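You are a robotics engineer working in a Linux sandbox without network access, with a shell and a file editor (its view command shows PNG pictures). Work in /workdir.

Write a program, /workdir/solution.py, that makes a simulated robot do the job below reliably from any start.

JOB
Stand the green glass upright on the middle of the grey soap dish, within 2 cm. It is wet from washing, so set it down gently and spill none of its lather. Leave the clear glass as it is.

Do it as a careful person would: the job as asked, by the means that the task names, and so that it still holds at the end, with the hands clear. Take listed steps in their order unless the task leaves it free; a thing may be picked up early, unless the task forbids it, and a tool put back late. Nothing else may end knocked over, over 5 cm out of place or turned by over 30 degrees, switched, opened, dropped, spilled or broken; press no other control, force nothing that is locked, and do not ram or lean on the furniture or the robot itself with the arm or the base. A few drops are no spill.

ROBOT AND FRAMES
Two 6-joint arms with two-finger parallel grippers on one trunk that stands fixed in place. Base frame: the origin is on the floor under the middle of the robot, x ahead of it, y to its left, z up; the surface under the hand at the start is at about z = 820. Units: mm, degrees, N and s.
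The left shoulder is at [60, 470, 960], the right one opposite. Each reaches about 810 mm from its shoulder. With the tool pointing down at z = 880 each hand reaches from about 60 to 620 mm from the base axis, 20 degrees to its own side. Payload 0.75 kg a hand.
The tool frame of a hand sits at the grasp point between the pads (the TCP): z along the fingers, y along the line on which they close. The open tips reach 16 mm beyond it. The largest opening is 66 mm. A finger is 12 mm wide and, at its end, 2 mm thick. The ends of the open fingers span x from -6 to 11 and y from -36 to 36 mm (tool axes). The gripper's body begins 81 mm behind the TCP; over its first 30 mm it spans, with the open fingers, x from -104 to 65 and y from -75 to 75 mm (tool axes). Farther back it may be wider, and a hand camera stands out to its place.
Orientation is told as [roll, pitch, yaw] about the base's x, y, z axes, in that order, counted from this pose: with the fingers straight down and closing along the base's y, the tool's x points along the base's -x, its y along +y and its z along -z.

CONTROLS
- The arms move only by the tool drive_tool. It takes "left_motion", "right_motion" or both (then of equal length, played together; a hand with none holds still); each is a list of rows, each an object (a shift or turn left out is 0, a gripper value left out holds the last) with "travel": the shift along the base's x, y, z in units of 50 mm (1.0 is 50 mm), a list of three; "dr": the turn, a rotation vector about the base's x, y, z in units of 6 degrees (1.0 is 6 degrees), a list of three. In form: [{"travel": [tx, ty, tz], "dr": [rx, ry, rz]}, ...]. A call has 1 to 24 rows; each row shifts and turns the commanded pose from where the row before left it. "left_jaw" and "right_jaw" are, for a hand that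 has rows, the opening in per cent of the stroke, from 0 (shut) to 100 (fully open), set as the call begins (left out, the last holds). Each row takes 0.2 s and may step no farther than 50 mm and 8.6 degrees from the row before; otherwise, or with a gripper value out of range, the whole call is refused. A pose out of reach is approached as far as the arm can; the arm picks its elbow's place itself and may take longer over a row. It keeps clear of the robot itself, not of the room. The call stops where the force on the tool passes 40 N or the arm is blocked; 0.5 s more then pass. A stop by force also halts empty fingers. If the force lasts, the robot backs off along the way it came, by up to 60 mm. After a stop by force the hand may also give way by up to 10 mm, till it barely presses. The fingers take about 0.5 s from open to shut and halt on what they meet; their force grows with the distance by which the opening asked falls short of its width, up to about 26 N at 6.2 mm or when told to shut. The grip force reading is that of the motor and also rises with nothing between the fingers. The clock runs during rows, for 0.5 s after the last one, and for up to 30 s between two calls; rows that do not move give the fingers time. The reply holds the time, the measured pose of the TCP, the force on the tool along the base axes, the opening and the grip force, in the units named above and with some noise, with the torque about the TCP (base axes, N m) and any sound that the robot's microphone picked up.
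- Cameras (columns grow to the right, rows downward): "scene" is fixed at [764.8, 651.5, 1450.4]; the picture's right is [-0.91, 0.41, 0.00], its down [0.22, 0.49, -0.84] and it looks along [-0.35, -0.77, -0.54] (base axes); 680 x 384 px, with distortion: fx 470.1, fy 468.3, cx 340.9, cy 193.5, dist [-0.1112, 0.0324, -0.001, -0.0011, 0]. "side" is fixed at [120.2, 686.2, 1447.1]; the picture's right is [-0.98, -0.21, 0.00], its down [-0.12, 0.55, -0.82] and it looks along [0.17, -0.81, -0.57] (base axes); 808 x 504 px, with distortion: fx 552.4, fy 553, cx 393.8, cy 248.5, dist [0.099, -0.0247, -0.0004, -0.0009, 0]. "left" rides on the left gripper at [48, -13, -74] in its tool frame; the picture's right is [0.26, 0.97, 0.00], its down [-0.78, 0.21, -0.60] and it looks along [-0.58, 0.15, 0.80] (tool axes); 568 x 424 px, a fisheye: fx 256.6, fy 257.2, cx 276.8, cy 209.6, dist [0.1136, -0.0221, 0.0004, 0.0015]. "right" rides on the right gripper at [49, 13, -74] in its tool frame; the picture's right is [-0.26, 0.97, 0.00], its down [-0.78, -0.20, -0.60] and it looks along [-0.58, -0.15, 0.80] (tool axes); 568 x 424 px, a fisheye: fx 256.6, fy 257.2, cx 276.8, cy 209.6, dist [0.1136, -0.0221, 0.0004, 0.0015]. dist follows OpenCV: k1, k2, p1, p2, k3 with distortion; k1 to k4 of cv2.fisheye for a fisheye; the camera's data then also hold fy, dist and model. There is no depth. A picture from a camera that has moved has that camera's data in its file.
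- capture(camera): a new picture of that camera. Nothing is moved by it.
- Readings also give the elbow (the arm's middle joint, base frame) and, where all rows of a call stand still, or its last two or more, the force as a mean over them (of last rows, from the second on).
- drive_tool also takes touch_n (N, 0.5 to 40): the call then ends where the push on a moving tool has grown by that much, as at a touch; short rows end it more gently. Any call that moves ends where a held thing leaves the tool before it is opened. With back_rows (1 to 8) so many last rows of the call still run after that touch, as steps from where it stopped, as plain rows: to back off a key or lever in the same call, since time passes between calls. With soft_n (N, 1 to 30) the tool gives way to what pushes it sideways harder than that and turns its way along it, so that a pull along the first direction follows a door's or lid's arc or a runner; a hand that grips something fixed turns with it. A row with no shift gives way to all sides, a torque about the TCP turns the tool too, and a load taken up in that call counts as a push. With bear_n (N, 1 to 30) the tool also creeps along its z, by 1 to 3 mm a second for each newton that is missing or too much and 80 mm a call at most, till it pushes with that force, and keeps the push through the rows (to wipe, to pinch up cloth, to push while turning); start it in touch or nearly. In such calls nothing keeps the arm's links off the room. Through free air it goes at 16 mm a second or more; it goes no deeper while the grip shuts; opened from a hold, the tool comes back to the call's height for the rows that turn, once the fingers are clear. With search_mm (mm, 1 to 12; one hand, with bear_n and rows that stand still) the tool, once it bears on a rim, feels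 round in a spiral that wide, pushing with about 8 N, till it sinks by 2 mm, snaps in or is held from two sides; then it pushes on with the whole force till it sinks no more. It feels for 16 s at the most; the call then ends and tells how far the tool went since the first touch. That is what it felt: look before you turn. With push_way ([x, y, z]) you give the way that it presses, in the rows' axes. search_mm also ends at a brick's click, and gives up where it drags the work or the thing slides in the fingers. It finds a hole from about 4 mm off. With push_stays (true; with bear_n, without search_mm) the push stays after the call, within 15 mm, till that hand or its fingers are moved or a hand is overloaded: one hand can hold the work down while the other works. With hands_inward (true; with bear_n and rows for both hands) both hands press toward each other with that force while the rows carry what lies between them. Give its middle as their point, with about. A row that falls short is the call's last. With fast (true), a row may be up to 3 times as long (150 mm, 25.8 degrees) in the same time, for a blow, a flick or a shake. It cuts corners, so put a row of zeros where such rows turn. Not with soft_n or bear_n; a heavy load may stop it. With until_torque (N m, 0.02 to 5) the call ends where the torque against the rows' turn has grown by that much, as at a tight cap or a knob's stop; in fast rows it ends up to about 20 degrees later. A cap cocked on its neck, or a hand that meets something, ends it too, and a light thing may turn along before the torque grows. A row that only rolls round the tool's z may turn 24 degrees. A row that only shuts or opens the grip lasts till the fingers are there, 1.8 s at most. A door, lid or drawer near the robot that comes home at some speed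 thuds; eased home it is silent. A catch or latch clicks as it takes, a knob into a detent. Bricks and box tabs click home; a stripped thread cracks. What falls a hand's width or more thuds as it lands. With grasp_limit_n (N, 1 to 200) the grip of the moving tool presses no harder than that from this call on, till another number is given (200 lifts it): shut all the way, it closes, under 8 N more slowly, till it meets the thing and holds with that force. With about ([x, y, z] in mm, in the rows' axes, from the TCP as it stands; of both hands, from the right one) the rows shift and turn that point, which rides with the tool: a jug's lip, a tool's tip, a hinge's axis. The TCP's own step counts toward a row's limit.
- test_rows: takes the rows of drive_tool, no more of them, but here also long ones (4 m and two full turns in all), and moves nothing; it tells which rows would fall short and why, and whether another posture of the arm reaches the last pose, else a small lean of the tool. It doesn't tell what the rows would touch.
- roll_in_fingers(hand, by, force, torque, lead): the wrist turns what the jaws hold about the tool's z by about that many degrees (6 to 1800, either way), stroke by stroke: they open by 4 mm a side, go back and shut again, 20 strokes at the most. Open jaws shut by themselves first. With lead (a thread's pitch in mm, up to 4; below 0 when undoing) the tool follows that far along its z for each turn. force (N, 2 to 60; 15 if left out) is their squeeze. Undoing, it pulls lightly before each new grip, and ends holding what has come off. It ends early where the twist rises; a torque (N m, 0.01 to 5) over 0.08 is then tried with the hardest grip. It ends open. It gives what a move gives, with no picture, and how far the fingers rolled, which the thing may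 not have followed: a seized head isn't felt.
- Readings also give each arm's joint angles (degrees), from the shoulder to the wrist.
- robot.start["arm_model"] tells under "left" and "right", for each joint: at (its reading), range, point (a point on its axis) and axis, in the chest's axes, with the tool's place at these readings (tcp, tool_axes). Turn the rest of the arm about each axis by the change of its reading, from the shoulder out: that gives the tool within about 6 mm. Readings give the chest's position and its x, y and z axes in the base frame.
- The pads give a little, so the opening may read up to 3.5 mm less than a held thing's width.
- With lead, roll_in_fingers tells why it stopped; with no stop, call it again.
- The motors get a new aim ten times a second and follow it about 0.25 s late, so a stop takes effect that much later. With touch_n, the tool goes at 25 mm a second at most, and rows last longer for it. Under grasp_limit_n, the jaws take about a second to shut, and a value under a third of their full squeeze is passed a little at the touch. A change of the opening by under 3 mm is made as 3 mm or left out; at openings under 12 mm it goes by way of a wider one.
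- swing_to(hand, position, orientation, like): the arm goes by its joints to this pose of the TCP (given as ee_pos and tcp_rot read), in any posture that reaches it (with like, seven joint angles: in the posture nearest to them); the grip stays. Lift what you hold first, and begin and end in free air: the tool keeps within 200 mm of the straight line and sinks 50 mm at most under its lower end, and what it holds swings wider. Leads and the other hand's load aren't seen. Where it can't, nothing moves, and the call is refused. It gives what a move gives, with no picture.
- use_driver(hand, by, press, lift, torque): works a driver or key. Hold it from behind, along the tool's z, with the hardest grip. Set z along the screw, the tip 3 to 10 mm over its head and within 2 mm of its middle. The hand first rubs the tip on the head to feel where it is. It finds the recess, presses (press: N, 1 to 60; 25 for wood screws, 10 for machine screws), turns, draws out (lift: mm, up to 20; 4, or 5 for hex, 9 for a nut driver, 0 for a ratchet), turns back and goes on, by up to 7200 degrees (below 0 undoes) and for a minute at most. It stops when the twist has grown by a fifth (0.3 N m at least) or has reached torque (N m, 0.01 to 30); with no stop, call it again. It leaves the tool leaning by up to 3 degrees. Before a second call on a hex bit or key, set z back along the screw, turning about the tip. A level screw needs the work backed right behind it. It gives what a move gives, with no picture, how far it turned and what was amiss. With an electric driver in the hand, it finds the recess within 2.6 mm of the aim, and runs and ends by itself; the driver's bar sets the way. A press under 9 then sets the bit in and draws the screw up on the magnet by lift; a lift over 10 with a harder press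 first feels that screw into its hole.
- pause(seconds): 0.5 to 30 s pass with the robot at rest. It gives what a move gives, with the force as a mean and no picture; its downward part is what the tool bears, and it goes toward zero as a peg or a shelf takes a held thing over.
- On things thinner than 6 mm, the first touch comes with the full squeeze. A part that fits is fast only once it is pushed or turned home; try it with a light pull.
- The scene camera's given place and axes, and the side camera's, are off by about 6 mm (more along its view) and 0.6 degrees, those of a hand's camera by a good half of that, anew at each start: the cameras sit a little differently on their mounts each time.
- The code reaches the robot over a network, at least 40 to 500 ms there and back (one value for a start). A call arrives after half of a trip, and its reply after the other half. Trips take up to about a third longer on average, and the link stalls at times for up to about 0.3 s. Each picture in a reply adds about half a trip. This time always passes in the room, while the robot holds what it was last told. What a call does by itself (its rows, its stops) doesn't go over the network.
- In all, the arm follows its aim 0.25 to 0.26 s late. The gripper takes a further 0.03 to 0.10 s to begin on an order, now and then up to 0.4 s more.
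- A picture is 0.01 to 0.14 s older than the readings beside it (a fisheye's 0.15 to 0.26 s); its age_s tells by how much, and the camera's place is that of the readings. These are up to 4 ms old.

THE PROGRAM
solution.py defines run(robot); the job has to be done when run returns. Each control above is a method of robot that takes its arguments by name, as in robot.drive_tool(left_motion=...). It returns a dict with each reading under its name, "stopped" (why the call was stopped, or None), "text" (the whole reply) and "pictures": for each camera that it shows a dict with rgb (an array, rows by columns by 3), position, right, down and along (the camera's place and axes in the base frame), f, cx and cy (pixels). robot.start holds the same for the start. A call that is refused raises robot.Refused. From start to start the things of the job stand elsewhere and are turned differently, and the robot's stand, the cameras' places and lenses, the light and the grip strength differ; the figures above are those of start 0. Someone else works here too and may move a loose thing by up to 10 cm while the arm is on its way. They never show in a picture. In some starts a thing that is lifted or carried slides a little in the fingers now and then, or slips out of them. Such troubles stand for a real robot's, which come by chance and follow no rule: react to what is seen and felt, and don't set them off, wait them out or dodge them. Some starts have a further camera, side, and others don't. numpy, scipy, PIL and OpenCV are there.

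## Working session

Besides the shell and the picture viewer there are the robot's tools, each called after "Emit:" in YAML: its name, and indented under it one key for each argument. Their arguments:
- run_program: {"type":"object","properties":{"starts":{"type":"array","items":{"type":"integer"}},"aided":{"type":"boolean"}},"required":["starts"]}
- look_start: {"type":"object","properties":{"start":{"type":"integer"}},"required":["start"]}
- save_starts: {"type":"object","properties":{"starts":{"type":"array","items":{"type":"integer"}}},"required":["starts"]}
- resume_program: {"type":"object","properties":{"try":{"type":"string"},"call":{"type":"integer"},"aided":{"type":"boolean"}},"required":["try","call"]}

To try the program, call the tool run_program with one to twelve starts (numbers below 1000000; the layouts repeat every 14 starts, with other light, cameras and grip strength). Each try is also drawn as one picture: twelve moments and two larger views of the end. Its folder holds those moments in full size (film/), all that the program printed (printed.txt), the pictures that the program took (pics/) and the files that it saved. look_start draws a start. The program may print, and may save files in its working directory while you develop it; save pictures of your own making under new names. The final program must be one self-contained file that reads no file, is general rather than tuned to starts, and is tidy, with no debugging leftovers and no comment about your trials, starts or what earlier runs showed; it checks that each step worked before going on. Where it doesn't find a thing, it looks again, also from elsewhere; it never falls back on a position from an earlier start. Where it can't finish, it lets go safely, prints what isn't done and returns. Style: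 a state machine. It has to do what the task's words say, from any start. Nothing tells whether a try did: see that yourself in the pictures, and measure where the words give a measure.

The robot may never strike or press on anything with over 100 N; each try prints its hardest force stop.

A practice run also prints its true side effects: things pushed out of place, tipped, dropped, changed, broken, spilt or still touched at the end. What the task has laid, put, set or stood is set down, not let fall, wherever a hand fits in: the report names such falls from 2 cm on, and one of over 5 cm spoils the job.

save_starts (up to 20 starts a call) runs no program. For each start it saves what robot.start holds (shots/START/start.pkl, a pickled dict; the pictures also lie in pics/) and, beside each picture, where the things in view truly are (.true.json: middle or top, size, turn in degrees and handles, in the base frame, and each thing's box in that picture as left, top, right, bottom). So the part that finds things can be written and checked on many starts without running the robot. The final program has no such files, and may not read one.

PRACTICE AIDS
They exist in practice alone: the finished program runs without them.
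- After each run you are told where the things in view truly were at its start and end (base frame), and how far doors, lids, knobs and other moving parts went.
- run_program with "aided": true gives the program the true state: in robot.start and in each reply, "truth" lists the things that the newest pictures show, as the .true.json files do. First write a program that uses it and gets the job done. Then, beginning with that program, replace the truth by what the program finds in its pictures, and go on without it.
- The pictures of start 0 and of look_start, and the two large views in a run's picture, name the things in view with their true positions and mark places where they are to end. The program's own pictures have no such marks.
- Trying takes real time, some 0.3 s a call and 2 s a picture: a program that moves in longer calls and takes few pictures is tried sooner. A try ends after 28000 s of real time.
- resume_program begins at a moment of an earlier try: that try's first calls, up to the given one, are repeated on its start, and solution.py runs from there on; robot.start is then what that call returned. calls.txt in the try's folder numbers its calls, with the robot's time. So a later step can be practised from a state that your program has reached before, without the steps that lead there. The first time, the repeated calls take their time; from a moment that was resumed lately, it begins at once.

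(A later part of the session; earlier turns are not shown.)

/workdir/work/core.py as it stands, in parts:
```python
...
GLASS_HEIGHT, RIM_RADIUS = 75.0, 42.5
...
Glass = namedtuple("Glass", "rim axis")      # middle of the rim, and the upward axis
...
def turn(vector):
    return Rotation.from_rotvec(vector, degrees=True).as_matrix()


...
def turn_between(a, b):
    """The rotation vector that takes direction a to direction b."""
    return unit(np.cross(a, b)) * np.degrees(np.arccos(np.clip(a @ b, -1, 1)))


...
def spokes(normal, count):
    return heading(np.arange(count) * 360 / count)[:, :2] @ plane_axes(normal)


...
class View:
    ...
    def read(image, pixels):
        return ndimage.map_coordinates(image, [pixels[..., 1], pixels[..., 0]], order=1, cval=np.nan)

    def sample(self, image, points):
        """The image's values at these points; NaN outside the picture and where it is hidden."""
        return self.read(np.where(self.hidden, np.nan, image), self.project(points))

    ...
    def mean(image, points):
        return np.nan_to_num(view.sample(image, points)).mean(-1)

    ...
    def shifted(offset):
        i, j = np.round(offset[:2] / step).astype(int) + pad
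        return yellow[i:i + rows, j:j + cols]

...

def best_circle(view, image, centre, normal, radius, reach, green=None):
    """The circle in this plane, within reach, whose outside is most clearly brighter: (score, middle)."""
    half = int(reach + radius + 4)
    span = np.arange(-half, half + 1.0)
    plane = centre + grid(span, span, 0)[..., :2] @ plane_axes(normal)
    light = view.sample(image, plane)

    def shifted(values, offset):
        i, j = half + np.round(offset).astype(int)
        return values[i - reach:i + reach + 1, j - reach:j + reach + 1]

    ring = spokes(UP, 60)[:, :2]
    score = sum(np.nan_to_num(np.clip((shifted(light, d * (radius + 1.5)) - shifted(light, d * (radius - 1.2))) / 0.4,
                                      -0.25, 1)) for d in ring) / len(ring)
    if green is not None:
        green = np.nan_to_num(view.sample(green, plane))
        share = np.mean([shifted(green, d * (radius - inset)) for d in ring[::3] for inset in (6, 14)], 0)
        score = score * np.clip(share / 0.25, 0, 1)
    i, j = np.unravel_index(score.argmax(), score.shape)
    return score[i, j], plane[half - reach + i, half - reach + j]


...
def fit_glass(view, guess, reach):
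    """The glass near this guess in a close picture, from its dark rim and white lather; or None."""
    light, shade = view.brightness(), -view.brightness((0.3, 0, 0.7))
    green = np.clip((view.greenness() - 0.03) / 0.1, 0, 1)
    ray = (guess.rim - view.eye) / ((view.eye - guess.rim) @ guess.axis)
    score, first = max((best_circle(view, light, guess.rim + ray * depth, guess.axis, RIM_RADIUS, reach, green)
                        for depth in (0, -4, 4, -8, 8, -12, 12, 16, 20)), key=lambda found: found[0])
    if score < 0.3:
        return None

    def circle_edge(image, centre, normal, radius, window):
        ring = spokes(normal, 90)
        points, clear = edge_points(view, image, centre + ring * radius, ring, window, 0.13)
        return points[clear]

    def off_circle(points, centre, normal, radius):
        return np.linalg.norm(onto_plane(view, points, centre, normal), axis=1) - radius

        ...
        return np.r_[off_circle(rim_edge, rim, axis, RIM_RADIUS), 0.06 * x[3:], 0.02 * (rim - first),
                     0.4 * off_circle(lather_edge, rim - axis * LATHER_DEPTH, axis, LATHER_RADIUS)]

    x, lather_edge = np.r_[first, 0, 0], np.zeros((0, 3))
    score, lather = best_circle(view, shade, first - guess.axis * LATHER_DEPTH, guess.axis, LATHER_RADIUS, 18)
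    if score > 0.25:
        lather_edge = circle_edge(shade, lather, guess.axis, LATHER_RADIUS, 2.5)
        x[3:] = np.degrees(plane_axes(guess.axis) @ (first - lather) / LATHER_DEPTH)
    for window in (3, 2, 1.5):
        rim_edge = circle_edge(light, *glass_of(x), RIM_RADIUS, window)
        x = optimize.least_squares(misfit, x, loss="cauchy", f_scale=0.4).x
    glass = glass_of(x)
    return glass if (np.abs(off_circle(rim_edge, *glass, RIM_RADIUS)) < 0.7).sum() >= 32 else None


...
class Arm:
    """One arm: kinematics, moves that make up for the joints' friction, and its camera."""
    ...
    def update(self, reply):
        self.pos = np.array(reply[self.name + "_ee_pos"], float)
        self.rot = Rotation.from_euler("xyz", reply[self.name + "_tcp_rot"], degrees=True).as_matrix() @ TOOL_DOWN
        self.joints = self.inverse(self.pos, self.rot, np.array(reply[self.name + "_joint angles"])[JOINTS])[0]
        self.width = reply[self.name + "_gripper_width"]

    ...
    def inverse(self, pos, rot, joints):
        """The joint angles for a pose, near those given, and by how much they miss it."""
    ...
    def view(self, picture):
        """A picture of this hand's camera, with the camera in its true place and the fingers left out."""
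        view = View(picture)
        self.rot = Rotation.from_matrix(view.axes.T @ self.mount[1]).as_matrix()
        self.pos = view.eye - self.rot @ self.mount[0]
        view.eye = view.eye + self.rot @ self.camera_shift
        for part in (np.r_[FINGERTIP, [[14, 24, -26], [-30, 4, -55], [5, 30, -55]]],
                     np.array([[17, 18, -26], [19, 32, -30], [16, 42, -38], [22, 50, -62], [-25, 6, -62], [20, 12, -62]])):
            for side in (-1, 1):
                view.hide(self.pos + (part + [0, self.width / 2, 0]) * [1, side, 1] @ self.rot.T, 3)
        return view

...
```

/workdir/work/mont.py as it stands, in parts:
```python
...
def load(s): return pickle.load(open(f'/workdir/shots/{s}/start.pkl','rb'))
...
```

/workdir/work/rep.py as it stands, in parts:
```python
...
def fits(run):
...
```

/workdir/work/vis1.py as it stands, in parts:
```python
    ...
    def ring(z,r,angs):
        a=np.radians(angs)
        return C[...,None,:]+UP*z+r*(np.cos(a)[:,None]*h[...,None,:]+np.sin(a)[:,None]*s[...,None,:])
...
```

View /workdir/work/o.png

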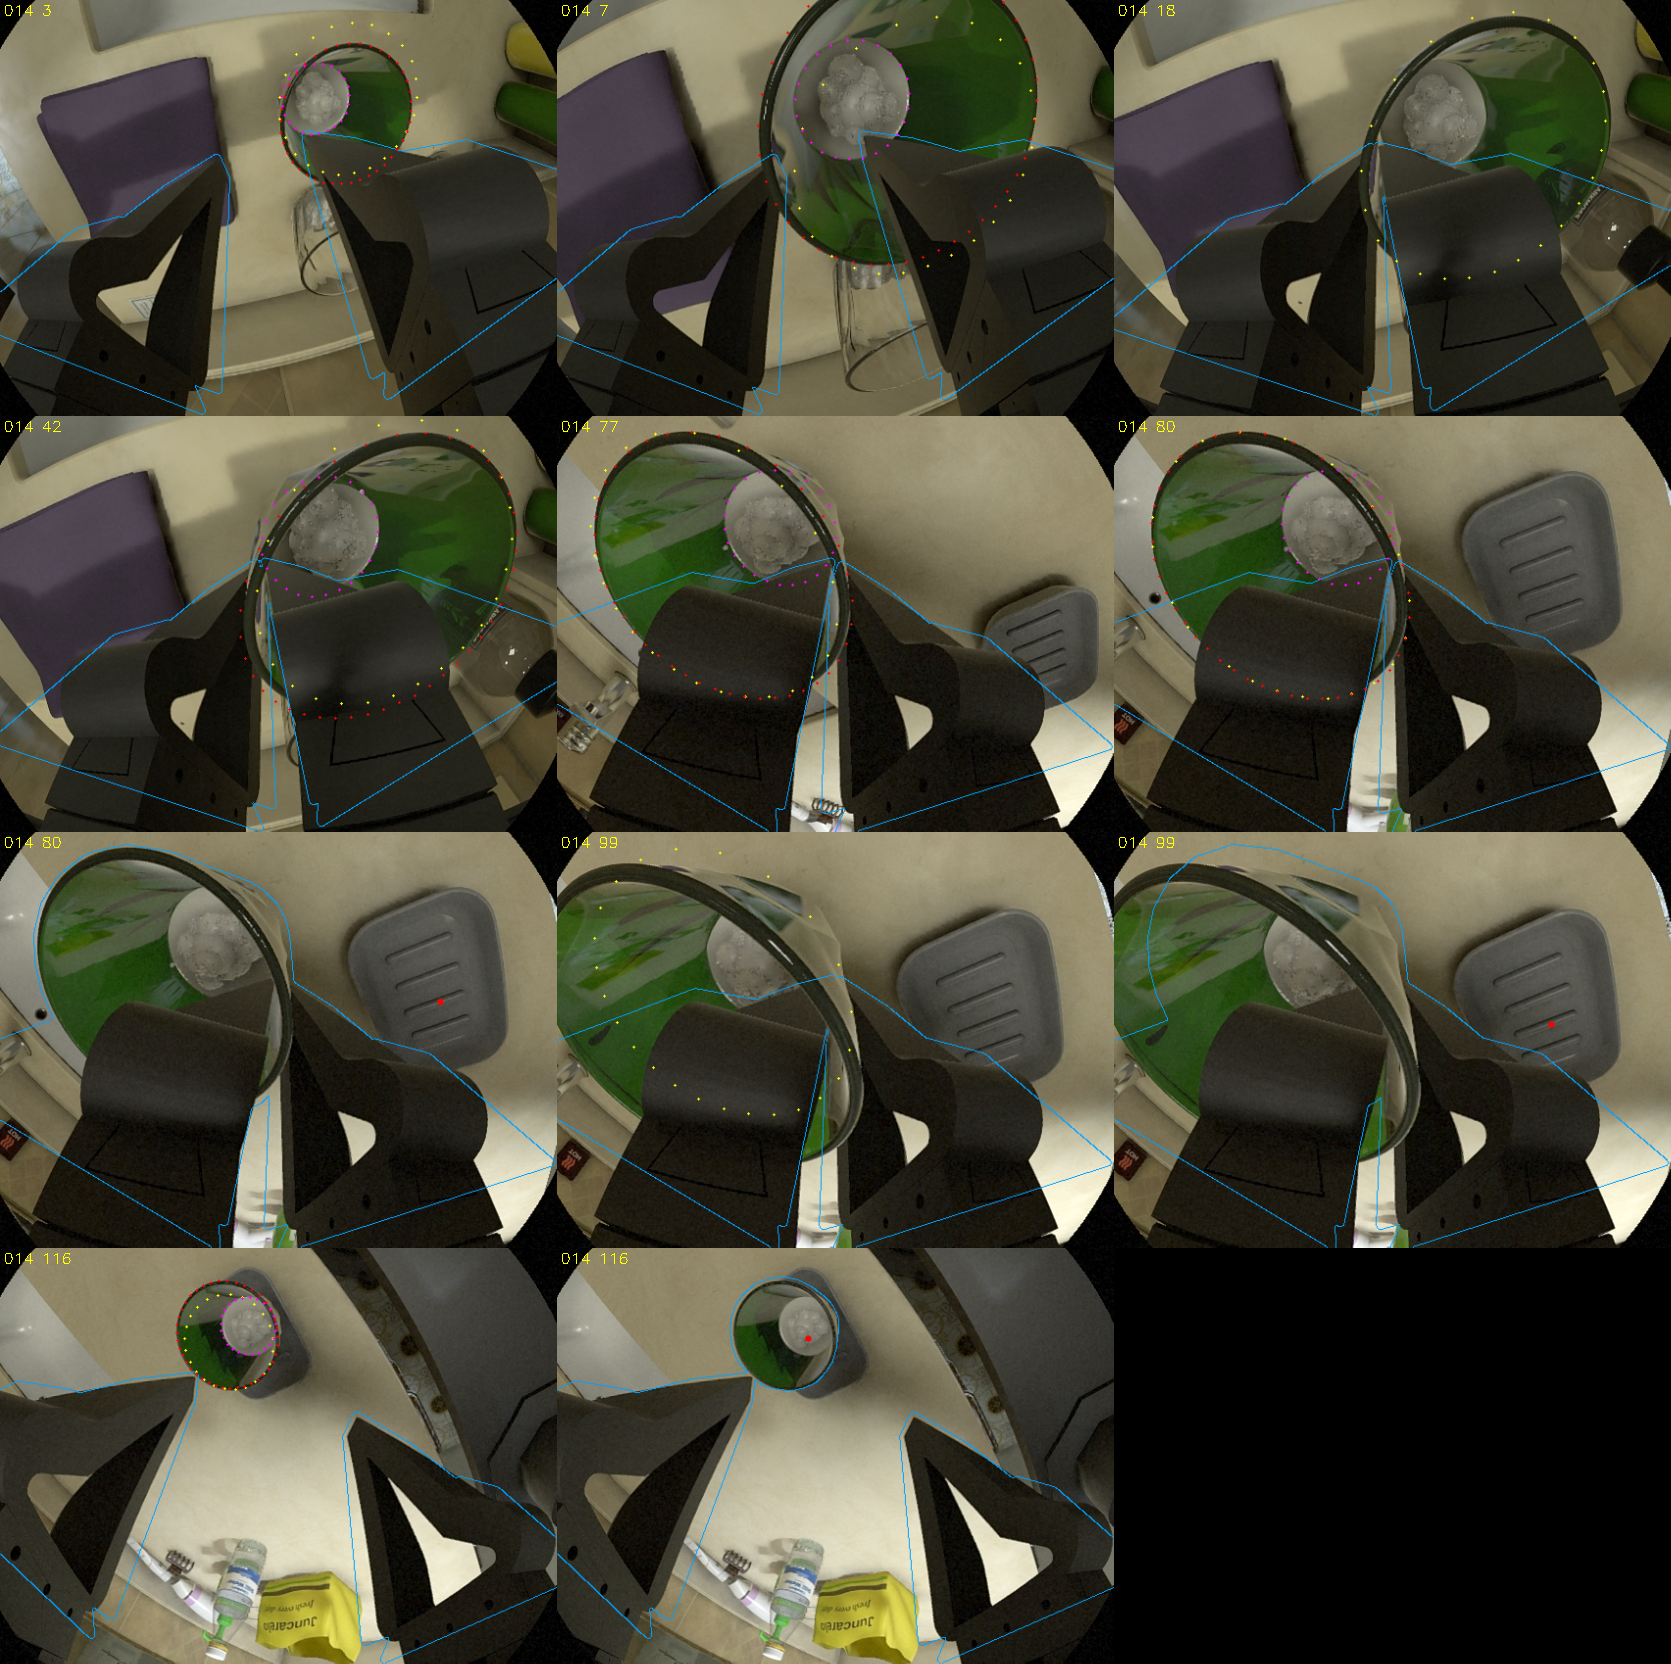

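```bash
cd /workdir/work; cat > calls.py <<'EOF'
import sys,glob,pickle,numpy as np
np.set_printoptions(precision=1,suppress=True,linewidth=200)
st,log=pickle.load(open(glob.glob(f'/workdir/runs/{sys.argv[1]}*')[0]+'/log.pkl','rb')); last={h:np.array(st[h+'_ee_pos']) for h in('left','right')}
for i,e in enumerate(log,1):
    if e[0]=='drive_tool':
        h='left' if 'left_motion' in e[1] else 'right'; r=e[2]; p=np.array(r[h+'_ee_pos']); rows=e[1][h+'_motion']
        if int(sys.argv[2])<=i<=int(sys.argv[3]): print(i,r['time_s'],h[0],len(rows),'cmd',50*np.sum([x['travel'] for x in rows],0),'got',p-last[h],'at',p,'F',np.array(r[h+'_contact_force']),'w',r[h+'_gripper_width'],r[h+'_gripper_force'],e[1].get(h+'_jaw',''))
        last={h:np.array(r[h+'_ee_pos']) for h in last}
EOF
python calls.py 014 1 115
```

```text
1 3.5 l 7 cmd [-45.6 229.3  64.8] got [-39.  224.9  68.7] at [ 305.2  308.6 1067.8] F [10.4 -8.7  4. ] w 66.0 0.0 100
2 6.2 r 11 cmd [ 285.5 -181.4 -119.8] got [ 278.8 -178.7 -123. ] at [ 629.3 -407.6  946.1] F [-24.2  -3.3  -3.2] w 36.0 0.1 55
5 7.6 r 3 cmd [  8.4 -10.9 -30.2] got [  9.5 -12.1 -28.3] at [ 638.8 -419.7  917.8] F [-20.3  -2.2  -0.5] w 36.0 0.1 
6 9.6 r 7 cmd [ 18.9   7.2 -47.8] got [ 19.4   3.6 -46.8] at [ 658.2 -416.1  871. ] F [-20.   -2.1   1.9] w 36.0 0.0 
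9 10.9 r 3 cmd [-10.    9.7  17.9] got [-8.8 10.2 -6.4] at [ 649.4 -405.9  864.6] F [29.7  3.4 -3.3] w 36.0 0.0 
10 11.7 r 1 cmd [-0.8 -2.2  3.7] got [0.  0.2 3.9] at [ 649.4 -405.7  868.5] F [27.6  3.5 -3.5] w 36.0 0.0 
13 12.6 r 1 cmd [-3.3 -1.9  2. ] got [-3.3 -0.8  1.6] at [ 646.1 -406.5  870.1] F [27.8  4.1 -3.1] w 36.0 0.0 
14 13.4 r 1 cmd [ 6.8  1.9 -0.2] got [ 2.8 -0.3  3.5] at [ 648.9 -406.8  873.6] F [-3.5  0.5 -4. ] w 36.0 0.1 
15 14.2 r 1 cmd [ -5.    1.6 -17.3] got [ 0.6  0.1 -0.5] at [ 649.5 -406.7  873.1] F [11.4  0.1  3.3] w 36.0 0.1 
16 17.5 r 8 cmd [0. 0. 0.] got [-1.7  0.  -1. ] at [ 647.8 -406.7  872.1] F [-12.2  -2.1   0.1] w 2.8 12.6 0
17 19.5 r 7 cmd [ 0.6  0.1 66.5] got [-1.1  0.2 37.6] at [ 646.7 -406.5  909.7] F [  0.9   0.2 -10.8] w 2.8 12.8 
20 20.5 r 1 cmd [ 2.6 -1.4  5.4] got [2.9 0.4 6.9] at [ 649.6 -406.1  916.6] F [ -2.1  -0.1 -10.9] w 2.8 12.7 
21 21.2 r 1 cmd [-1.1 -1.8 -6.7] got [ 0.5 -1.5 -2.4] at [ 650.1 -407.6  914.2] F [34.2  3.5 -0.3] w 2.8 12.9 
22 23.2 r 6 cmd [ -1.7   0.  -51.1] got [ -0.7   0.  -21.6] at [ 649.4 -407.6  892.6] F [4.2 1.1 5. ] w 2.8 13.0 
23 24.3 r 3 cmd [-0.  -0.  -7.5] got [-0.1  0.1 -8. ] at [ 649.3 -407.5  884.6] F [4.6 1.6 4.8] w 2.8 12.8 
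24 25.5 r 3 cmd [-0.  -0.  -7.5] got [ 0.9 -0.4 -7.3] at [ 650.2 -407.9  877.3] F [3.8 1.4 4.7] w 2.8 12.5 
25 26.7 r 3 cmd [-0.  -0.  -7.5] got [ 0.   0.  -5.5] at [ 650.2 -407.9  871.8] F [1.3 0.1 7.2] w 2.8 13.2 
26 27.8 r 3 cmd [-0.  -0.  -7.5] got [ 1.6  0.1 -2.1] at [ 651.8 -407.8  869.7] F [16.   2.7 14.5] w 2.8 13.2 
27 28.6 r 1 cmd [ 5.3 -0.3 22.6] got [ 0.7 -0.1  0.4] at [ 652.5 -407.9  870.1] F [22.9  2.4  2.6] w 2.8 12.6 
28 29.9 r 3 cmd [0. 0. 0.] got [-0.3 -1.  -0.4] at [ 652.2 -408.9  869.7] F [17.5  2.1  1.5] w 36.8 0.0 55
29 32.1 r 8 cmd [-23.9  -6.5 101.8] got [-20.7  -5.5  89.4] at [ 631.5 -414.4  959.1] F [ 8.1  1.3 -6.5] w 36.8 0.1 
30 33.1 r 1 cmd [ -1.2   5.6 -28.2] got [-2.5  3.5 -2.7] at [ 629.  -410.9  956.4] F [-27.3  -3.4  -6.3] w 36.8 0.1 55
33 34.5 r 3 cmd [ 15.9  -3.6 -31.4] got [ 13.9  -0.6 -32.4] at [ 642.9 -411.5  924. ] F [-25.7  -1.8  -1.5] w 36.8 0.1 
34 36.7 r 8 cmd [ 12.3   6.4 -56.1] got [ 13.4   3.  -52.9] at [ 656.3 -408.5  871.1] F [-10.5  -1.    3.9] w 36.8 0.1 
37 37.9 r 1 cmd [-5.3 -0.3 -6.1] got [-3.8  0.4 -5.3] at [ 652.5 -408.1  865.8] F [-7.5 -1.1  2.2] w 36.8 0.0 
38 38.7 r 1 cmd [ 4.9 -1.3  3.1] got [1.6 1.1 0.4] at [ 654.1 -407.   866.2] F [-26.2  -2.2   0.9] w 36.8 0.0 
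39 39.5 r 1 cmd [-0.2 -1.9 15.3] got [ 0.5 -2.2 -1.4] at [ 654.6 -409.2  864.8] F [24.5  4.  -0.3] w 36.8 0.0 
40 42.6 r 8 cmd [0. 0. 0.] got [-1.3 -1.5 -3.4] at [ 653.3 -410.7  861.4] F [14.4  2.5  1.3] w 3.2 12.8 0
41 44.8 r 8 cmd [-2.1 -0.  51. ] got [-2.3  0.5 37.1] at [ 651.  -410.2  898.5] F [  1.    1.  -10.5] w 3.2 12.3 
44 50.4 r 24 cmd [-276.8  340.1  -20.1] got [-271.9  335.4   14. ] at [379.1 -74.8 912.5] F [-6.  -7.9  0.3] w 2.8 11.2 
45 51.1 r 1 cmd [-4.6  5.6  0.1] got [-5.3  6.3 -0.6] at [373.8 -68.5 911.9] F [-11.4 -15.5  -3.9] w 2.8 11.3 
48 52.1 r 1 cmd [-3.2 -4.5 -1.3] got [-0.3 -0.1 -0.3] at [373.5 -68.6 911.6] F [3.1 4.2 1.3] w 2.8 11.6 
49 52.9 r 1 cmd [-0.3 -1.2 12.7] got [-1.9 -2.8 -1.7] at [371.6 -71.4 909.9] F [10.7 15.7 -3.1] w 2.8 11.6 
50 53.7 r 1 cmd [3.3 1.6 5.4] got [-0.1  1.8  0.4] at [371.5 -69.6 910.3] F [13.4 18.2 -3.9] w 2.8 11.8 
51 54.4 r 1 cmd [ 2.2 -1.6  1.3] got [ 0.7 -3.4  0.1] at [372.2 -73.  910.4] F [ -3.2  -1.6 -10.1] w 2.8 11.7 
52 56.0 r 5 cmd [ -4.9   1.3 -48. ] got [  0.6   2.4 -22.1] at [372.8 -70.6 888.3] F [1.1 1.  5.2] w 2.8 11.2 
53 57.2 r 3 cmd [-0.  -0.1 -7.5] got [ 0.2  0.3 -8.3] at [373.  -70.3 880. ] F [2.6 2.2 5.1] w 2.8 11.1 
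54 58.3 r 3 cmd [-0.  -0.1 -7.5] got [-0.7 -0.2 -8.6] at [372.3 -70.5 871.4] F [ 1.6 -0.3  3.9] w 2.8 11.1 
55 59.5 r 3 cmd [-0.  -0.1 -7.5] got [ 0.4  1.5 -2.5] at [372.7 -69.  868.9] F [ 3.3  4.8 12.3] w 2.8 11.6 
56 60.7 r 3 cmd [-0.  -0.1 -7.5] got [ 0.8  1.3 -0.5] at [373.5 -67.7 868.4] F [ 0.8  0.3 16.3] w 2.8 11.5 
57 61.5 r 1 cmd [ 3.9  5.  23.5] got [0.  0.1 0.1] at [373.5 -67.6 868.5] F [ 1.7  3.5 -2. ] w 2.8 11.8 
58 62.8 r 3 cmd [0. 0. 0.] got [0.  0.  0.2] at [373.5 -67.6 868.7] F [ 1.9  3.2 -3. ] w 36.8 0.1 55
59 65.0 r 8 cmd [-20.6 -11.4 100.5] got [-18.1 -10.6  89.3] at [355.4 -78.2 958. ] F [  1.3   0.4 -10.3] w 36.8 0.0 
60 67.6 r 10 cmd [ -60.2 -235.9   90. ] got [ -56.7 -229.1  108.8] at [ 298.7 -307.3 1066.8] F [11.2  9.   5.5] w 65.6 0.1 100
61 70.2 l 10 cmd [  58.2 -302.7 -122. ] got [  53.  -296.1 -125.6] at [354.6  15.6 944.8] F [-10.5  16.6  -2.1] w 36.0 0.0 55
64 71.6 l 3 cmd [ 17.  -15.9 -21.5] got [ 15.6 -17.2 -21.5] at [370.2  -1.6 923.3] F [-12.3  16.7  -1.8] w 36.0 0.1 
65 73.8 l 8 cmd [  0.2 -11.6 -60.1] got [  3.6 -12.9 -59.1] at [373.8 -14.5 864.2] F [-5.3  6.9  2.8] w 36.0 0.1 
68 75.2 l 3 cmd [ 9.9 14.6 27.5] got [ 8.3 12.8  5.8] at [382.1  -1.7 870. ] F [ 13.1 -20.9  -3.2] w 36.0 0.1 
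69 76.0 l 1 cmd [-7.  -4.1  1.3] got [-4.6 -0.7  0.8] at [377.5  -2.4 870.8] F [ 14.9 -21.3  -2.5] w 36.0 0.1 
70 76.9 l 1 cmd [ 5.8 -0.7  2.3] got [ 2.  -0.4  0.3] at [379.5  -2.8 871.1] F [ 4.1 -5.5 -5. ] w 36.0 0.0 
73 78.0 l 1 cmd [-0.6  0.9  0.4] got [-0.8 -0.4  0.7] at [378.7  -3.2 871.8] F [ 2.1 -4.6 -7.4] w 36.0 0.0 
74 78.8 l 1 cmd [ 1.5  1.5 -5.2] got [0.1 0.8 1. ] at [378.8  -2.4 872.8] F [-3.2  3.7 -6. ] w 36.0 0.2 
75 82.0 l 8 cmd [0. 0. 0.] got [ 0.8 -0.8  2.3] at [379.6  -3.2 875.1] F [-1.7  2.   0.4] w 4.0 12.9 0
76 84.0 l 7 cmd [ 0.1 -0.4 55. ] got [ 0.5  0.5 39.2] at [380.1  -2.7 914.3] F [  0.   -1.1 -10.2] w 4.0 12.7 
79 85.9 l 6 cmd [-5.4 95.2 -8.8] got [-3.5 93.4  3. ] at [376.6  90.7 917.3] F [ 13.9 -17.9  -3.3] w 4.0 12.6 
83 88.4 l 8 cmd [-87.1  92.3  -8.2] got [-85.8  93.6   3. ] at [290.8 184.3 920.3] F [ 11.1 -11.1  -2.8] w 3.6 12.1 
84 89.4 l 2 cmd [  2.6   3.2 -22.2] got [ 1.   1.8 -9. ] at [291.8 186.1 911.3] F [-2.2  3.2  1.6] w 3.2 10.6 
85 90.1 l 1 cmd [ 1.7 -4.7 11.7] got [ 0.7 -1.1  0.9] at [292.5 185.  912.2] F [-0.9  1.8 -5.7] w 2.8 11.7 
86 91.5 l 4 cmd [ -5.2   5.9 -30. ] got [ -2.7   1.4 -18.9] at [289.8 186.4 893.3] F [ 1.8 -0.2  5.7] w 2.8 12.6 
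87 92.7 l 3 cmd [-0.1  0.2 -7.5] got [ 0.5 -0.5 -7.5] at [290.3 185.9 885.8] F [ 1.6 -1.4  5.6] w 2.8 12.5 
88 93.8 l 3 cmd [-0.   0.2 -7.5] got [ 1.1  0.6 -1.8] at [291.4 186.5 884. ] F [-0.8  0.5 16.4] w 2.8 12.4 
89 95.0 l 3 cmd [-0.   0.2 -7.5] got [ 1.2 -1.  -4.1] at [292.6 185.5 879.9] F [-1.1  1.  18.6] w 2.8 12.5 
90 96.2 l 3 cmd [-0.   0.2 -7.5] got [ 0.8 -1.2 -6.5] at [293.4 184.3 873.4] F [ 0.7  0.4 19.7] w 2.8 12.1 
91 97.3 l 3 cmd [-0.   0.2 -7.5] got [ 0.8 -1.3 -6.2] at [294.2 183.  867.2] F [ 0.7 -1.5 19.2] w 2.8 11.7 
92 98.5 l 3 cmd [-0.   0.2 -7.5] got [ 0.4 -0.5 -5.6] at [294.6 182.5 861.6] F [ 0.6 -2.2 22.7] w 3.2 12.4 
93 100.9 l 9 cmd [ 4.7 -8.5 85. ] got [-2.3  2.5 53.8] at [292.3 185.  915.4] F [  1.8  -0.9 -12.8] w 2.8 12.1 
98 103.6 l 8 cmd [  73.1 -105.8  -22.5] got [  74.7 -107.1  -11.3] at [367.   77.9 904.1] F [-10.6  14.2  -3.4] w 2.8 12.5 
102 106.0 l 8 cmd [-72.1 107.3  22.8] got [-73.3 104.   15.7] at [293.7 181.9 919.8] F [  8.8 -13.1  -3. ] w 2.8 13.0 
103 107.0 l 2 cmd [ -3.6   1.5 -22.8] got [-2.4  1.2 -8.9] at [291.3 183.1 910.9] F [-0.4 -2.4  6. ] w 2.8 11.9 
104 107.8 l 1 cmd [ 3.1 -4.2 11.8] got [1.9 0.  2.2] at [293.2 183.1 913.1] F [-4.3  7.1 -5.9] w 2.8 12.0 
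105 109.1 l 4 cmd [ -5.2   2.2 -27.5] got [ -2.7  -0.8 -18.5] at [290.5 182.3 894.6] F [ 1.6 -0.4  5.6] w 2.8 12.7 
106 110.3 l 3 cmd [-0.   0.2 -7.5] got [ 0.  -0.2 -6.5] at [290.5 182.1 888.1] F [ 1.8 -0.1  5.2] w 2.8 12.4 
107 111.5 l 3 cmd [-0.   0.2 -7.5] got [-0.7  0.  -8. ] at [289.8 182.1 880.1] F [ 2.1 -0.7  5.6] w 2.8 11.8 
108 112.7 l 3 cmd [-0.   0.2 -7.5] got [-0.4 -0.1 -7.3] at [289.4 182.  872.8] F [ 0.1 -1.4  5.7] w 2.8 11.9 
109 113.8 l 3 cmd [-0.   0.2 -7.5] got [ 0.6 -0.4 -6.5] at [290.  181.6 866.3] F [ 2.1 -1.4  6.7] w 2.8 11.9 
110 115.0 l 3 cmd [-0.   0.2 -7.5] got [ 0.6 -0.8 -4.5] at [290.6 180.8 861.8] F [-0.5  0.3 16.2] w 2.8 11.8 
111 116.3 l 3 cmd [-0.   0.2 -7.5] got [ 1.  -1.6 -2.8] at [291.6 179.2 859. ] F [-3.1  1.3 20.2] w 2.8 11.9 
112 117.1 l 1 cmd [ 4.8 -6.  19.4] got [ 0.1 -0.1  0.1] at [291.7 179.1 859.1] F [ 4.5 -6.8 -5.1] w 2.8 12.2 
113 118.5 l 3 cmd [0. 0. 0.] got [ 0.6 -0.9  2. ] at [292.3 178.2 861.1] F [ 0.9 -4.9 -3.4] w 36.8 0.0 55
114 120.6 l 8 cmd [-12.2  15.6  99.8] got [-10.   16.2  93.9] at [282.3 194.4 955. ] F [ 2.   0.3 -8.8] w 36.8 0.0 
115 121.9 l 3 cmd [-26.8  10.2  69.9] got [-25.2   8.9  70.3] at [ 257.1  203.3 1025.3] F [ 2.  -2.5 -8.1] w 65.6 0.0 100
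```

```bash
cd /workdir/work; cat > lag.py <<'EOF'
import sys,glob,pickle; from core import *
import matplotlib; matplotlib.use('Agg'); import matplotlib.pyplot as plt
EOF
python -c "import matplotlib" 2>&1 | tail -1
cat > lag.py <<'EOF'
import sys,glob,pickle; from core import *
np.set_printoptions(precision=2,suppress=True,linewidth=200)
for run in sys.argv[1:]:
  st,log=pickle.load(open(glob.glob(f'/workdir/runs/{run}*')[0]+'/log.pkl','rb'))
  class F: start=st
  for h in('right','left'):
    a=Arm(F,h); p,R=a.pos,a.rot; aim=a.joints; D=[]
    for e in log:
        if e[0]=='drive_tool' and h+'_motion' in e[1]:
            q0=a.joints; aims=[aim]
            for r in e[1][h+'_motion']:
                p=p+50*np.array(r['travel']); R=turn(6*np.array(r['dr']))@R; aim=a.inverse(p,R,aim)[0]; aims.append(aim)
            a.update(e[2])
            if e[2]['stopped']: p,R,aim=a.pos,a.rot,a.joints; continue
            D.append((aim-a.joints,a.joints-q0,aims[-1]-aims[-2],a.width,len(aims)-1,a.joints))
    for j in range(6):
        o=f'{run} {h} j{j}'
        for s in(1,-1):
            L=[d[0][j] for d in D if s*d[1][j]>0.5 and s*d[2][j]>0]
            if L: o+=f' | {s:+d}: n {len(L)} '+str(np.percentile(L,[10,50,90]))
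        print(o)
    if len(sys.argv)==2:
        for d in D[:34]: print(d[4],'lag',d[0],'moved',d[1])
EOF
python lag.py 014
```

```text
ModuleNotFoundError: No module named 'matplotlib'
014 right j0 | +1: n 5 [-0.32 -0.22 -0.13] | -1: n 3 [-0.63 -0.58 -0.51]
014 right j1 | +1: n 11 [0.32 0.53 0.86] | -1: n 7 [-2.55 -2.25 -1.61]
014 right j2 | +1: n 13 [-1.15 -0.18  0.16] | -1: n 11 [-1.63 -1.13 -0.73]
014 right j3 | +1: n 5 [0.41 1.07 1.32] | -1: n 5 [0.89 0.96 1.04]
014 right j4 | +1: n 9 [-0.2   0.17  0.54] | -1: n 18 [-0.77 -0.27  0.15]
014 right j5 | +1: n 6 [-1.01 -0.93 -0.47] | -1: n 2 [-1.21 -0.96 -0.71]
11 lag [-0.65  0.94 -2.12  0.9   0.38 -0.24] moved [-33.25  34.4  -28.65  -0.55 -18.05  50.48]
3 lag [-0.58  0.69 -1.33  1.14 -0.16 -0.83] moved [-1.44  2.51  0.97  0.46 -3.89 -0.27]
7 lag [-0.12  0.86 -1.53  0.86  0.06 -0.52] moved [ 0.02  5.46 -0.7   0.54 -6.76 -0.5 ]
3 lag [-0.22 -2.25 -0.18  1.06  0.02 -0.97] moved [ 1.33 -0.56  2.1  -0.89 -0.24  1.15]
1 lag [-0.5  -2.39  0.12  1.23 -0.04 -1.27] moved [-0.23 -0.46  0.15  0.83  0.01 -0.94]
1 lag [-0.44 -2.28 -0.24  0.69  0.41 -0.67] moved [-0.02 -0.53  0.61 -0.08  0.43 -0.1 ]
1 lag [-0.29 -1.38 -1.07  0.75 -0.16 -0.53] moved [ 0.01 -0.07 -0.44 -0.21 -0.19  0.05]
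1 lag [-0.18 -0.06 -0.62  1.06  0.38 -0.85] moved [-0.03  0.02  0.09  0.1  -0.31  0.47]
8 lag [-0.2  -0.02 -0.84  1.06  0.16 -0.87] moved [ 0.02 -0.05  0.22 -0.    0.23  0.02]
7 lag [-0.19 -2.39 -1.63  0.89  0.78 -0.72] moved [-0.01 -1.7  -4.2   0.12  6.19 -0.11]
1 lag [-0.26 -2.48 -1.13  0.56  0.28 -0.63] moved [ 0.01  0.06 -1.34 -0.    0.68  0.02]
1 lag [-0.39 -2.55 -0.26  0.96 -0.12 -0.6 ] moved [ 0.02 -0.03  0.54 -0.52 -0.71  0.07]
6 lag [-0.41  0.32 -0.31  1.07 -0.25 -0.69] moved [-0.21  0.52  3.23  0.68 -3.85  0.1 ]
3 lag [-0.42  0.4  -0.57  1.08  0.03 -0.7 ] moved [ 0.01  0.27  1.07  0.   -1.44  0.  ]
3 lag [-0.37  0.11  0.02  1.06 -0.37 -0.65] moved [-0.05  0.67  0.15  0.02 -0.73 -0.06]
3 lag [-0.38  0.31  0.03  1.09 -0.48 -0.77] moved [ 0.01  0.22  0.68 -0.03 -1.    0.11]
3 lag [-0.33  0.79  0.08  0.95 -0.3  -0.58] moved [-0.05 -0.04  0.59  0.15 -1.26 -0.2 ]
1 lag [-0.4  -0.92 -0.74  0.99  0.22 -0.85] moved [ 0.02 -0.01 -0.02 -0.11 -0.16  0.05]
3 lag [-0.26 -0.84 -0.96  0.84  0.36 -0.67] moved [-0.14 -0.08  0.22  0.15 -0.14 -0.18]
8 lag [-0.35 -2.23 -0.73  0.82  0.33 -0.58] moved [-0.32 -9.01 -0.96 -0.11  9.57 -0.  ]
1 lag [-0.11  0.54 -1.15  0.66  0.48 -0.91] moved [ 0.49  1.31 -2.12 -0.37  2.91 -0.18]
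3 lag [-0.46  0.53 -1.28  0.81  0.11 -0.37] moved [-0.14  4.24 -1.34 -0.17 -3.   -0.14]
8 lag [-0.14  0.8  -1.26  0.93  0.23 -0.7 ] moved [ 0.07  5.51  0.1   0.28 -5.91  0.53]
1 lag [-0.16  0.85 -1.29  0.82  0.7  -1.01] moved [ 0.2   0.15  0.59 -0.42  0.25 -0.42]
1 lag [-0.5   0.56 -1.09  1.12 -0.32 -0.61] moved [-0.03  0.35 -0.72  0.39  0.27  0.09]
1 lag [-0.35 -1.48 -0.33  0.73 -0.2  -0.66] moved [-0.18 -0.03  0.35 -0.11 -0.53  0.04]
8 lag [-0.33 -1.37 -1.17  1.1   0.44 -0.93] moved [-0.02 -0.1   0.84 -0.37 -0.64  0.27]
8 lag [-0.3  -2.79 -0.96  0.79 -0.02 -0.84] moved [-0.04 -1.42 -4.67  0.35  7.09 -0.21]
24 lag [-0.07  0.49 -0.91  0.94 -0.05 -0.95] moved [ 45.98 -20.62  33.66  -2.04 -14.42   1.47]
1 lag [-0.22  0.31 -0.73  1.02 -0.25 -0.98] moved [ 0.95  0.46 -0.66 -0.12  0.41  0.08]
1 lag [-0.21 -0.23  0.24  0.85 -0.05 -1.04] moved [ 0.86  0.19 -0.23 -2.5   0.46  1.71]
1 lag [-0.32 -1.85  0.24  1.04 -0.36 -1.33] moved [ 0.11 -0.05  0.33 -0.35  0.52 -0.16]
1 lag [-0.72 -2.14 -0.16  1.31 -0.3  -1.16] moved [ 0.   -0.23  0.4   0.33 -0.96  0.22]
1 lag [-0.54 -1.78 -0.99  0.74  0.17 -1.14] moved [-0.29 -0.03 -0.07  0.03  0.78 -0.42]
014 left j0 | +1: n 9 [-0.41 -0.16  0.05] | -1: n 14 [-0.65 -0.41 -0.13]
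014 left j1 | +1: n 62 [0.81 1.16 2.59] | -1: n 41 [-2.08 -1.66 -0.59]
014 left j2 | +1: n 67 [-0.51  0.01  0.42] | -1: n 44 [-1.35 -0.82 -0.26]
014 left j3 | +1: n 18 [0.95 1.21 1.52] | -1: n 23 [0.78 0.99 1.44]
014 left j4 | +1: n 42 [-0.44 -0.01  0.4 ] | -1: n 90 [-1.09 -0.46 -0.08]
014 left j5 | +1: n 19 [-1.63 -0.96 -0.45] | -1: n 23 [-1.73 -0.98 -0.52]
7 lag [ 0.37 -1.58  2.26 -0.54 -0.83  0.27] moved [-20.54 -38.31  36.6    0.3    0.13 -20.44]
10 lag [-0.16  1.25 -1.54  0.77  0.13 -0.25] moved [ 24.36  44.03 -34.85  -1.54 -19.66  57.34]
3 lag [-0.39  1.02 -1.16  0.94 -0.33 -0.49] moved [-0.77  5.03 -4.34  1.14 -1.99 -1.07]
8 lag [-0.13  0.97 -1.06  0.82  0.32 -0.5 ] moved [ 0.32  5.76  1.27  0.29 -7.43  0.55]
3 lag [-0.37 -1.92  0.25  0.87 -0.09 -0.63] moved [-1.23 -1.44  1.44 -0.56  0.4  -0.27]
1 lag [-0.   -1.9   0.16  0.96 -0.42 -0.64] moved [ 0.19 -0.42  0.59  0.76 -0.07 -0.13]
1 lag [-0.26 -1.68 -0.55  0.85 -0.2  -0.96] moved [ 0.04 -0.05  0.11 -0.59 -0.56  0.31]
1 lag [-0.46 -1.39 -1.15  1.19  0.81 -1.17] moved [-0.01 -0.07 -0.01  0.34  0.08 -0.12]
1 lag [-0.49 -0.67 -1.3   0.8   0.67 -0.91] moved [-0.05  0.01 -0.27  0.    0.56 -0.47]
8 lag [-0.5  -0.63 -0.96  0.91  0.48 -0.96] moved [ 0.01 -0.04 -0.35 -0.11  0.19  0.05]
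7 lag [-0.41 -2.22 -0.85  0.87  0.14 -0.78] moved [-0.07 -1.79 -4.52  0.01  6.71 -0.07]
6 lag [-0.47 -1.86  0.18  1.18 -0.46 -0.95] moved [ -5.79 -15.97  26.51   0.13 -10.94  -0.06]
8 lag [-0.34 -0.69  0.15  1.33 -0.68 -1.55] moved [  0.93 -22.3   31.11  -0.07  -9.42   0.34]
2 lag [-0.71  1.63 -0.18  1.46 -0.66 -1.64] moved [-0.3   1.36  0.1   0.01 -0.25 -0.52]
1 lag [-0.52  0.18 -0.45  1.59 -0.8  -1.76] moved [ 0.03  0.18 -0.44 -0.01  0.36  0.04]
4 lag [-0.66  1.28  0.41  1.69 -1.28 -2.14] moved [ 0.17  1.77  1.92  0.06 -3.19  0.23]
3 lag [-0.65  1.3   0.33  1.68 -0.92 -2.12] moved [-0.01  0.82  0.71  0.02 -1.83 -0.03]
3 lag [-0.5   2.17  0.42  1.8  -1.39 -2.15] moved [-0.15  0.01  0.49 -0.12 -1.01  0.02]
3 lag [-0.43  2.68  0.43  1.73 -1.2  -1.93] moved [-0.07  0.42  0.54  0.08 -1.66 -0.23]
3 lag [-0.45  2.73  0.54  1.74 -1.06 -1.96] moved [ 0.02  0.9   0.41  0.   -1.61  0.02]
3 lag [-0.5   2.91  0.51  1.79 -0.71 -2.14] moved [ 0.05  0.81  0.5  -0.04 -1.82  0.17]
3 lag [-0.48  3.26  0.41  1.73 -0.56 -1.98] moved [-0.02  0.67  0.55  0.06 -1.62 -0.17]
9 lag [-0.45 -0.59 -0.93  1.89  0.05 -1.72] moved [ 0.06 -6.4  -4.38 -0.12 11.67 -0.56]
8 lag [-0.13  1.05 -1.27  1.14  0.55 -0.81] moved [  0.84  23.93 -32.49   0.87  10.18  -0.26]
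8 lag [-0.6  -0.88  0.32  1.23 -0.99 -1.  ] moved [ -0.59 -23.49  30.88  -1.16  -8.41   0.88]
2 lag [-0.56  1.48  0.03  1.43 -0.75 -1.13] moved [-0.1   0.71  0.99  0.68 -1.19 -0.45]
1 lag [-0.31  0.5  -0.62  1.45 -0.51 -1.52] moved [ 0.01  0.03 -0.54 -0.61  0.61  1.05]
4 lag [-0.3   1.38  0.1   1.54 -1.01 -1.73] moved [ 0.12  1.7   2.    0.74 -3.79 -1.  ]
3 lag [-0.32  1.46  0.21  1.55 -1.21 -1.76] moved [ 0.02  0.76  0.51  0.01 -1.27  0.01]
3 lag [-0.4   1.48  0.08  1.54 -1.09 -1.74] moved [ 0.08  0.86  0.73  0.03 -1.59 -0.05]
3 lag [-0.47  1.53  0.05  1.57 -1.12 -1.82] moved [ 0.07  0.86  0.58 -0.   -1.44  0.06]
3 lag [-0.47  1.69  0.02  1.68 -0.95 -1.8 ] moved [ 0.01  0.79  0.54 -0.1  -1.64 -0.05]
3 lag [-0.48  2.06  0.19  1.69 -1.18 -1.81] moved [ 0.    0.61  0.32  0.02 -1.23 -0.02]
3 lag [-0.48  2.7   0.31  1.6  -1.25 -1.55] moved [ 0.    0.37  0.32  0.12 -1.39 -0.29]
```

```bash
cd /workdir/work; python - <<'EOF'
import re
s=open('core.py').read()
def rep(a,b,n=1):
    global s
    assert s.count(a)>=1,a
    s=s.replace(a,b)
rep('''    score = sum(np.nan_to_num(np.clip((shifted(light, d * (radius + 1.5)) - shifted(light, d * (radius - 1.2))) / 0.4,
                                      -0.25, 1)) for d in ring) / len(ring)
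    if green is not None:
        green = np.nan_to_num(view.sample(green, plane))
        share = np.mean([shifted(green, d * (radius - inset)) for d in ring[::3] for inset in (6, 14)], 0)
        score = score * np.clip(share / 0.25, 0, 1)
''','''    contrast = np.array([shifted(light, d * (radius + 1.5)) - shifted(light, d * (radius - 1.2)) for d in ring])
    score = visible_mean(np.clip(contrast / 0.4, -0.25, 1))
    if green is not None:
        green = view.sample(green, plane)
        share = visible_mean(np.array([shifted(green, d * (radius - inset)) for d in ring[::3] for inset in (6, 14)]))
        score = score * np.clip(share / 0.25, 0, 1)
''')
rep('''def best_circle(''','''def visible_mean(values):
    """The mean over the first axis of what isn't NaN, lowered where less than half is there."""
    return np.nansum(values, 0) / np.maximum(np.isfinite(values).sum(0), len(values) / 2)


def best_circle(''')
rep("for depth in (0, -4, 4, -8, 8, -12, 12, 16, 20))","for depth in range(-20, 21, 4))")
rep("    for window in (3, 2, 1.5):\n        rim_edge","    for window in (4, 3, 2, 1.5):\n        rim_edge")
rep('''    return glass if (np.abs(off_circle(rim_edge, *glass, RIM_RADIUS)) < 0.7).sum() >= 32 else None
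''','''    visible = np.isfinite(view.sample(light, glass.rim + spokes(glass.axis, 90) * RIM_RADIUS)).sum()
    close = (np.abs(off_circle(rim_edge, *glass, RIM_RADIUS)) < 0.7).sum()
    return glass if close >= max(20, visible / 2) else None
''')
rep("np.array([[17, 18, -26], [19, 32, -30], [16, 42, -38], [22, 50, -62], [-25, 6, -62], [20, 12, -62]])","np.array([[17, 18, -26], [18, 31, -30], [12, 34, -36], [8, 36, -62], [-25, 6, -62], [20, 12, -62]])")
open('core.py','w').write(s)
EOF
cat > t8.py <<'EOF'
from rep import *
rng=np.random.default_rng(0); N=0; bad=0; E=[]
for run in sys.argv[1:]:
  for k,kind,v,guess,reach,old,tr,arm in fits(run):
    if kind!='fit_glass' or arm.width>15: continue
    g=Glass(*guess); r0=fit_glass(v,g,18)
    if r0 is None: print(k,'NONE'); continue
    o=[]
    for th in (-15,-8,8,15):
        piv=arm.pos+arm.rot[:,2]*12; T=turn(arm.rot[:,1]*th)
        r=fit_glass(v,Glass(piv+T@(r0.rim-piv)+r0.axis*rng.uniform(-10,10),T@r0.axis),18)
        o.append('NONE' if r is None else '%.1f/%.1f'%(np.linalg.norm(r.rim-r0.rim),np.linalg.norm(turn_between(r.axis,r0.axis))))
    T=[t for t in tr if t['name']=='glass' and t['size'][2]==75]
    print(k,arm.rot.T@(r0.rim-arm.pos),np.degrees(r0.axis[:2]),T and (r0.rim-38*r0.axis-T[0]['centre'],T[0]['tilt']),*o)
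EOF
python t8.py 014
```

```text
18 [  2.9  39.6 -16.3] [-2.5  5.4] (array([-1.4, -2.7,  0.4]), 3) 1.5/5.4 4.2/4.8 0.6/0.6 NONE
42 [  1.6  39.5 -20.4] [-1.7 -0.4] (array([-0. , -0.9, -3.6]), 4) NONE 0.3/0.4 6.5/1.7 NONE
46 [  1.4  39.6 -16.7] [ 0.5 -3.1] (array([-1.1,  2.5, -1.9]), 5) NONE 0.4/0.2 2.9/0.8 NONE
77 [  2.4 -39.1 -15.4] [1.2 3.5] (array([-0.4,  2.7,  2.1]), 1) 0.1/0.0 NONE NONE 10.8/5.1
80 [  2.4 -39.2 -15.5] [0.7 3.9] (array([-0.5,  2.4,  1.2]), 2) 0.1/0.2 0.2/0.1 0.7/0.3 NONE
99 NONE
134 [  3.1 -37.1 -19.5] [1.  2.6] (array([-3.1,  4. ,  2.8]), 3) NONE NONE NONE NONE
153 NONE
177 [  2.7 -37.6 -16.8] [1.5 4.7] (array([-1. ,  3.6,  3.3]), 3) NONE 0.9/0.4 0.1/0.3 16.7/10.1
180 [  2.8 -38.1 -16.2] [1.1 4. ] (array([-0.3,  2.2,  1.9]), 2) NONE 0.7/0.4 0.3/0.2 48.1/20.5
202 [  2.4 -39.2 -18.1] [1.2 3.3] (array([-0. ,  1.5,  1.5]), 1) NONE 0.1/0.1 0.6/0.3 38.1/16.8
205 [  2.3 -39.2 -17.9] [1. 4.] (array([0.8, 1.5, 1.7]), 2) NONE 0.2/0.4 0.2/0.2 26.2/12.0
227 [  2.6 -38.6 -17.7] [1.  4.4] (array([-0.3,  2.7,  2.1]), 2) NONE NONE 0.4/0.3 37.7/16.4
230 [  2.6 -38.8 -17.4] [1.4 3.7] (array([0.8, 2.4, 1.7]), 1) NONE 0.2/0.1 0.8/0.1 34.7/14.6
257 [  2.3 -37.5 -19.2] [1.4 4.5] (array([-0.6,  2.5,  2.2]), 2) NONE 1.1/0.5 0.1/0.1 36.6/16.7
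260 [  2.4 -38.2 -18.4] [0.4 3.4] (array([-0.1,  2.4,  1.4]), 2) NONE 0.4/0.2 0.1/0.2 24.1/9.9
283 [  1.2 -37.7 -23.6] [1.7 4.1] (array([-1. ,  3.3,  2.2]), 2) NONE 1.0/0.7 NONE 32.3/14.5
286 [  1.3 -37.1 -24.1] [1.4 4.1] (array([-1.2,  3.6,  2.2]), 2) NONE 1.6/0.9 NONE 32.5/14.3
309 [  1.1 -38.3 -18.1] [1.3 3.9] (array([-0.6,  2.6,  2.4]), 2) NONE 1.1/0.6 0.3/0.1 36.9/14.9
312 [  1.3 -39.6 -14.6] [0.6 3.7] (array([1.5, 0.7, 2.1]), 1) NONE 0.1/0.1 0.8/0.1 39.0/15.6
334 [  2.6 -38.6 -17.7] [1.1 4. ] (array([0.2, 1.5, 1.7]), 2) NONE 0.1/0.1 NONE NONE
337 [  2.6 -38.1 -18.2] [1.6 3.9] (array([-0.8,  3. ,  2. ]), 2) NONE 0.7/0.3 0.2/0.3 36.9/16.3
```

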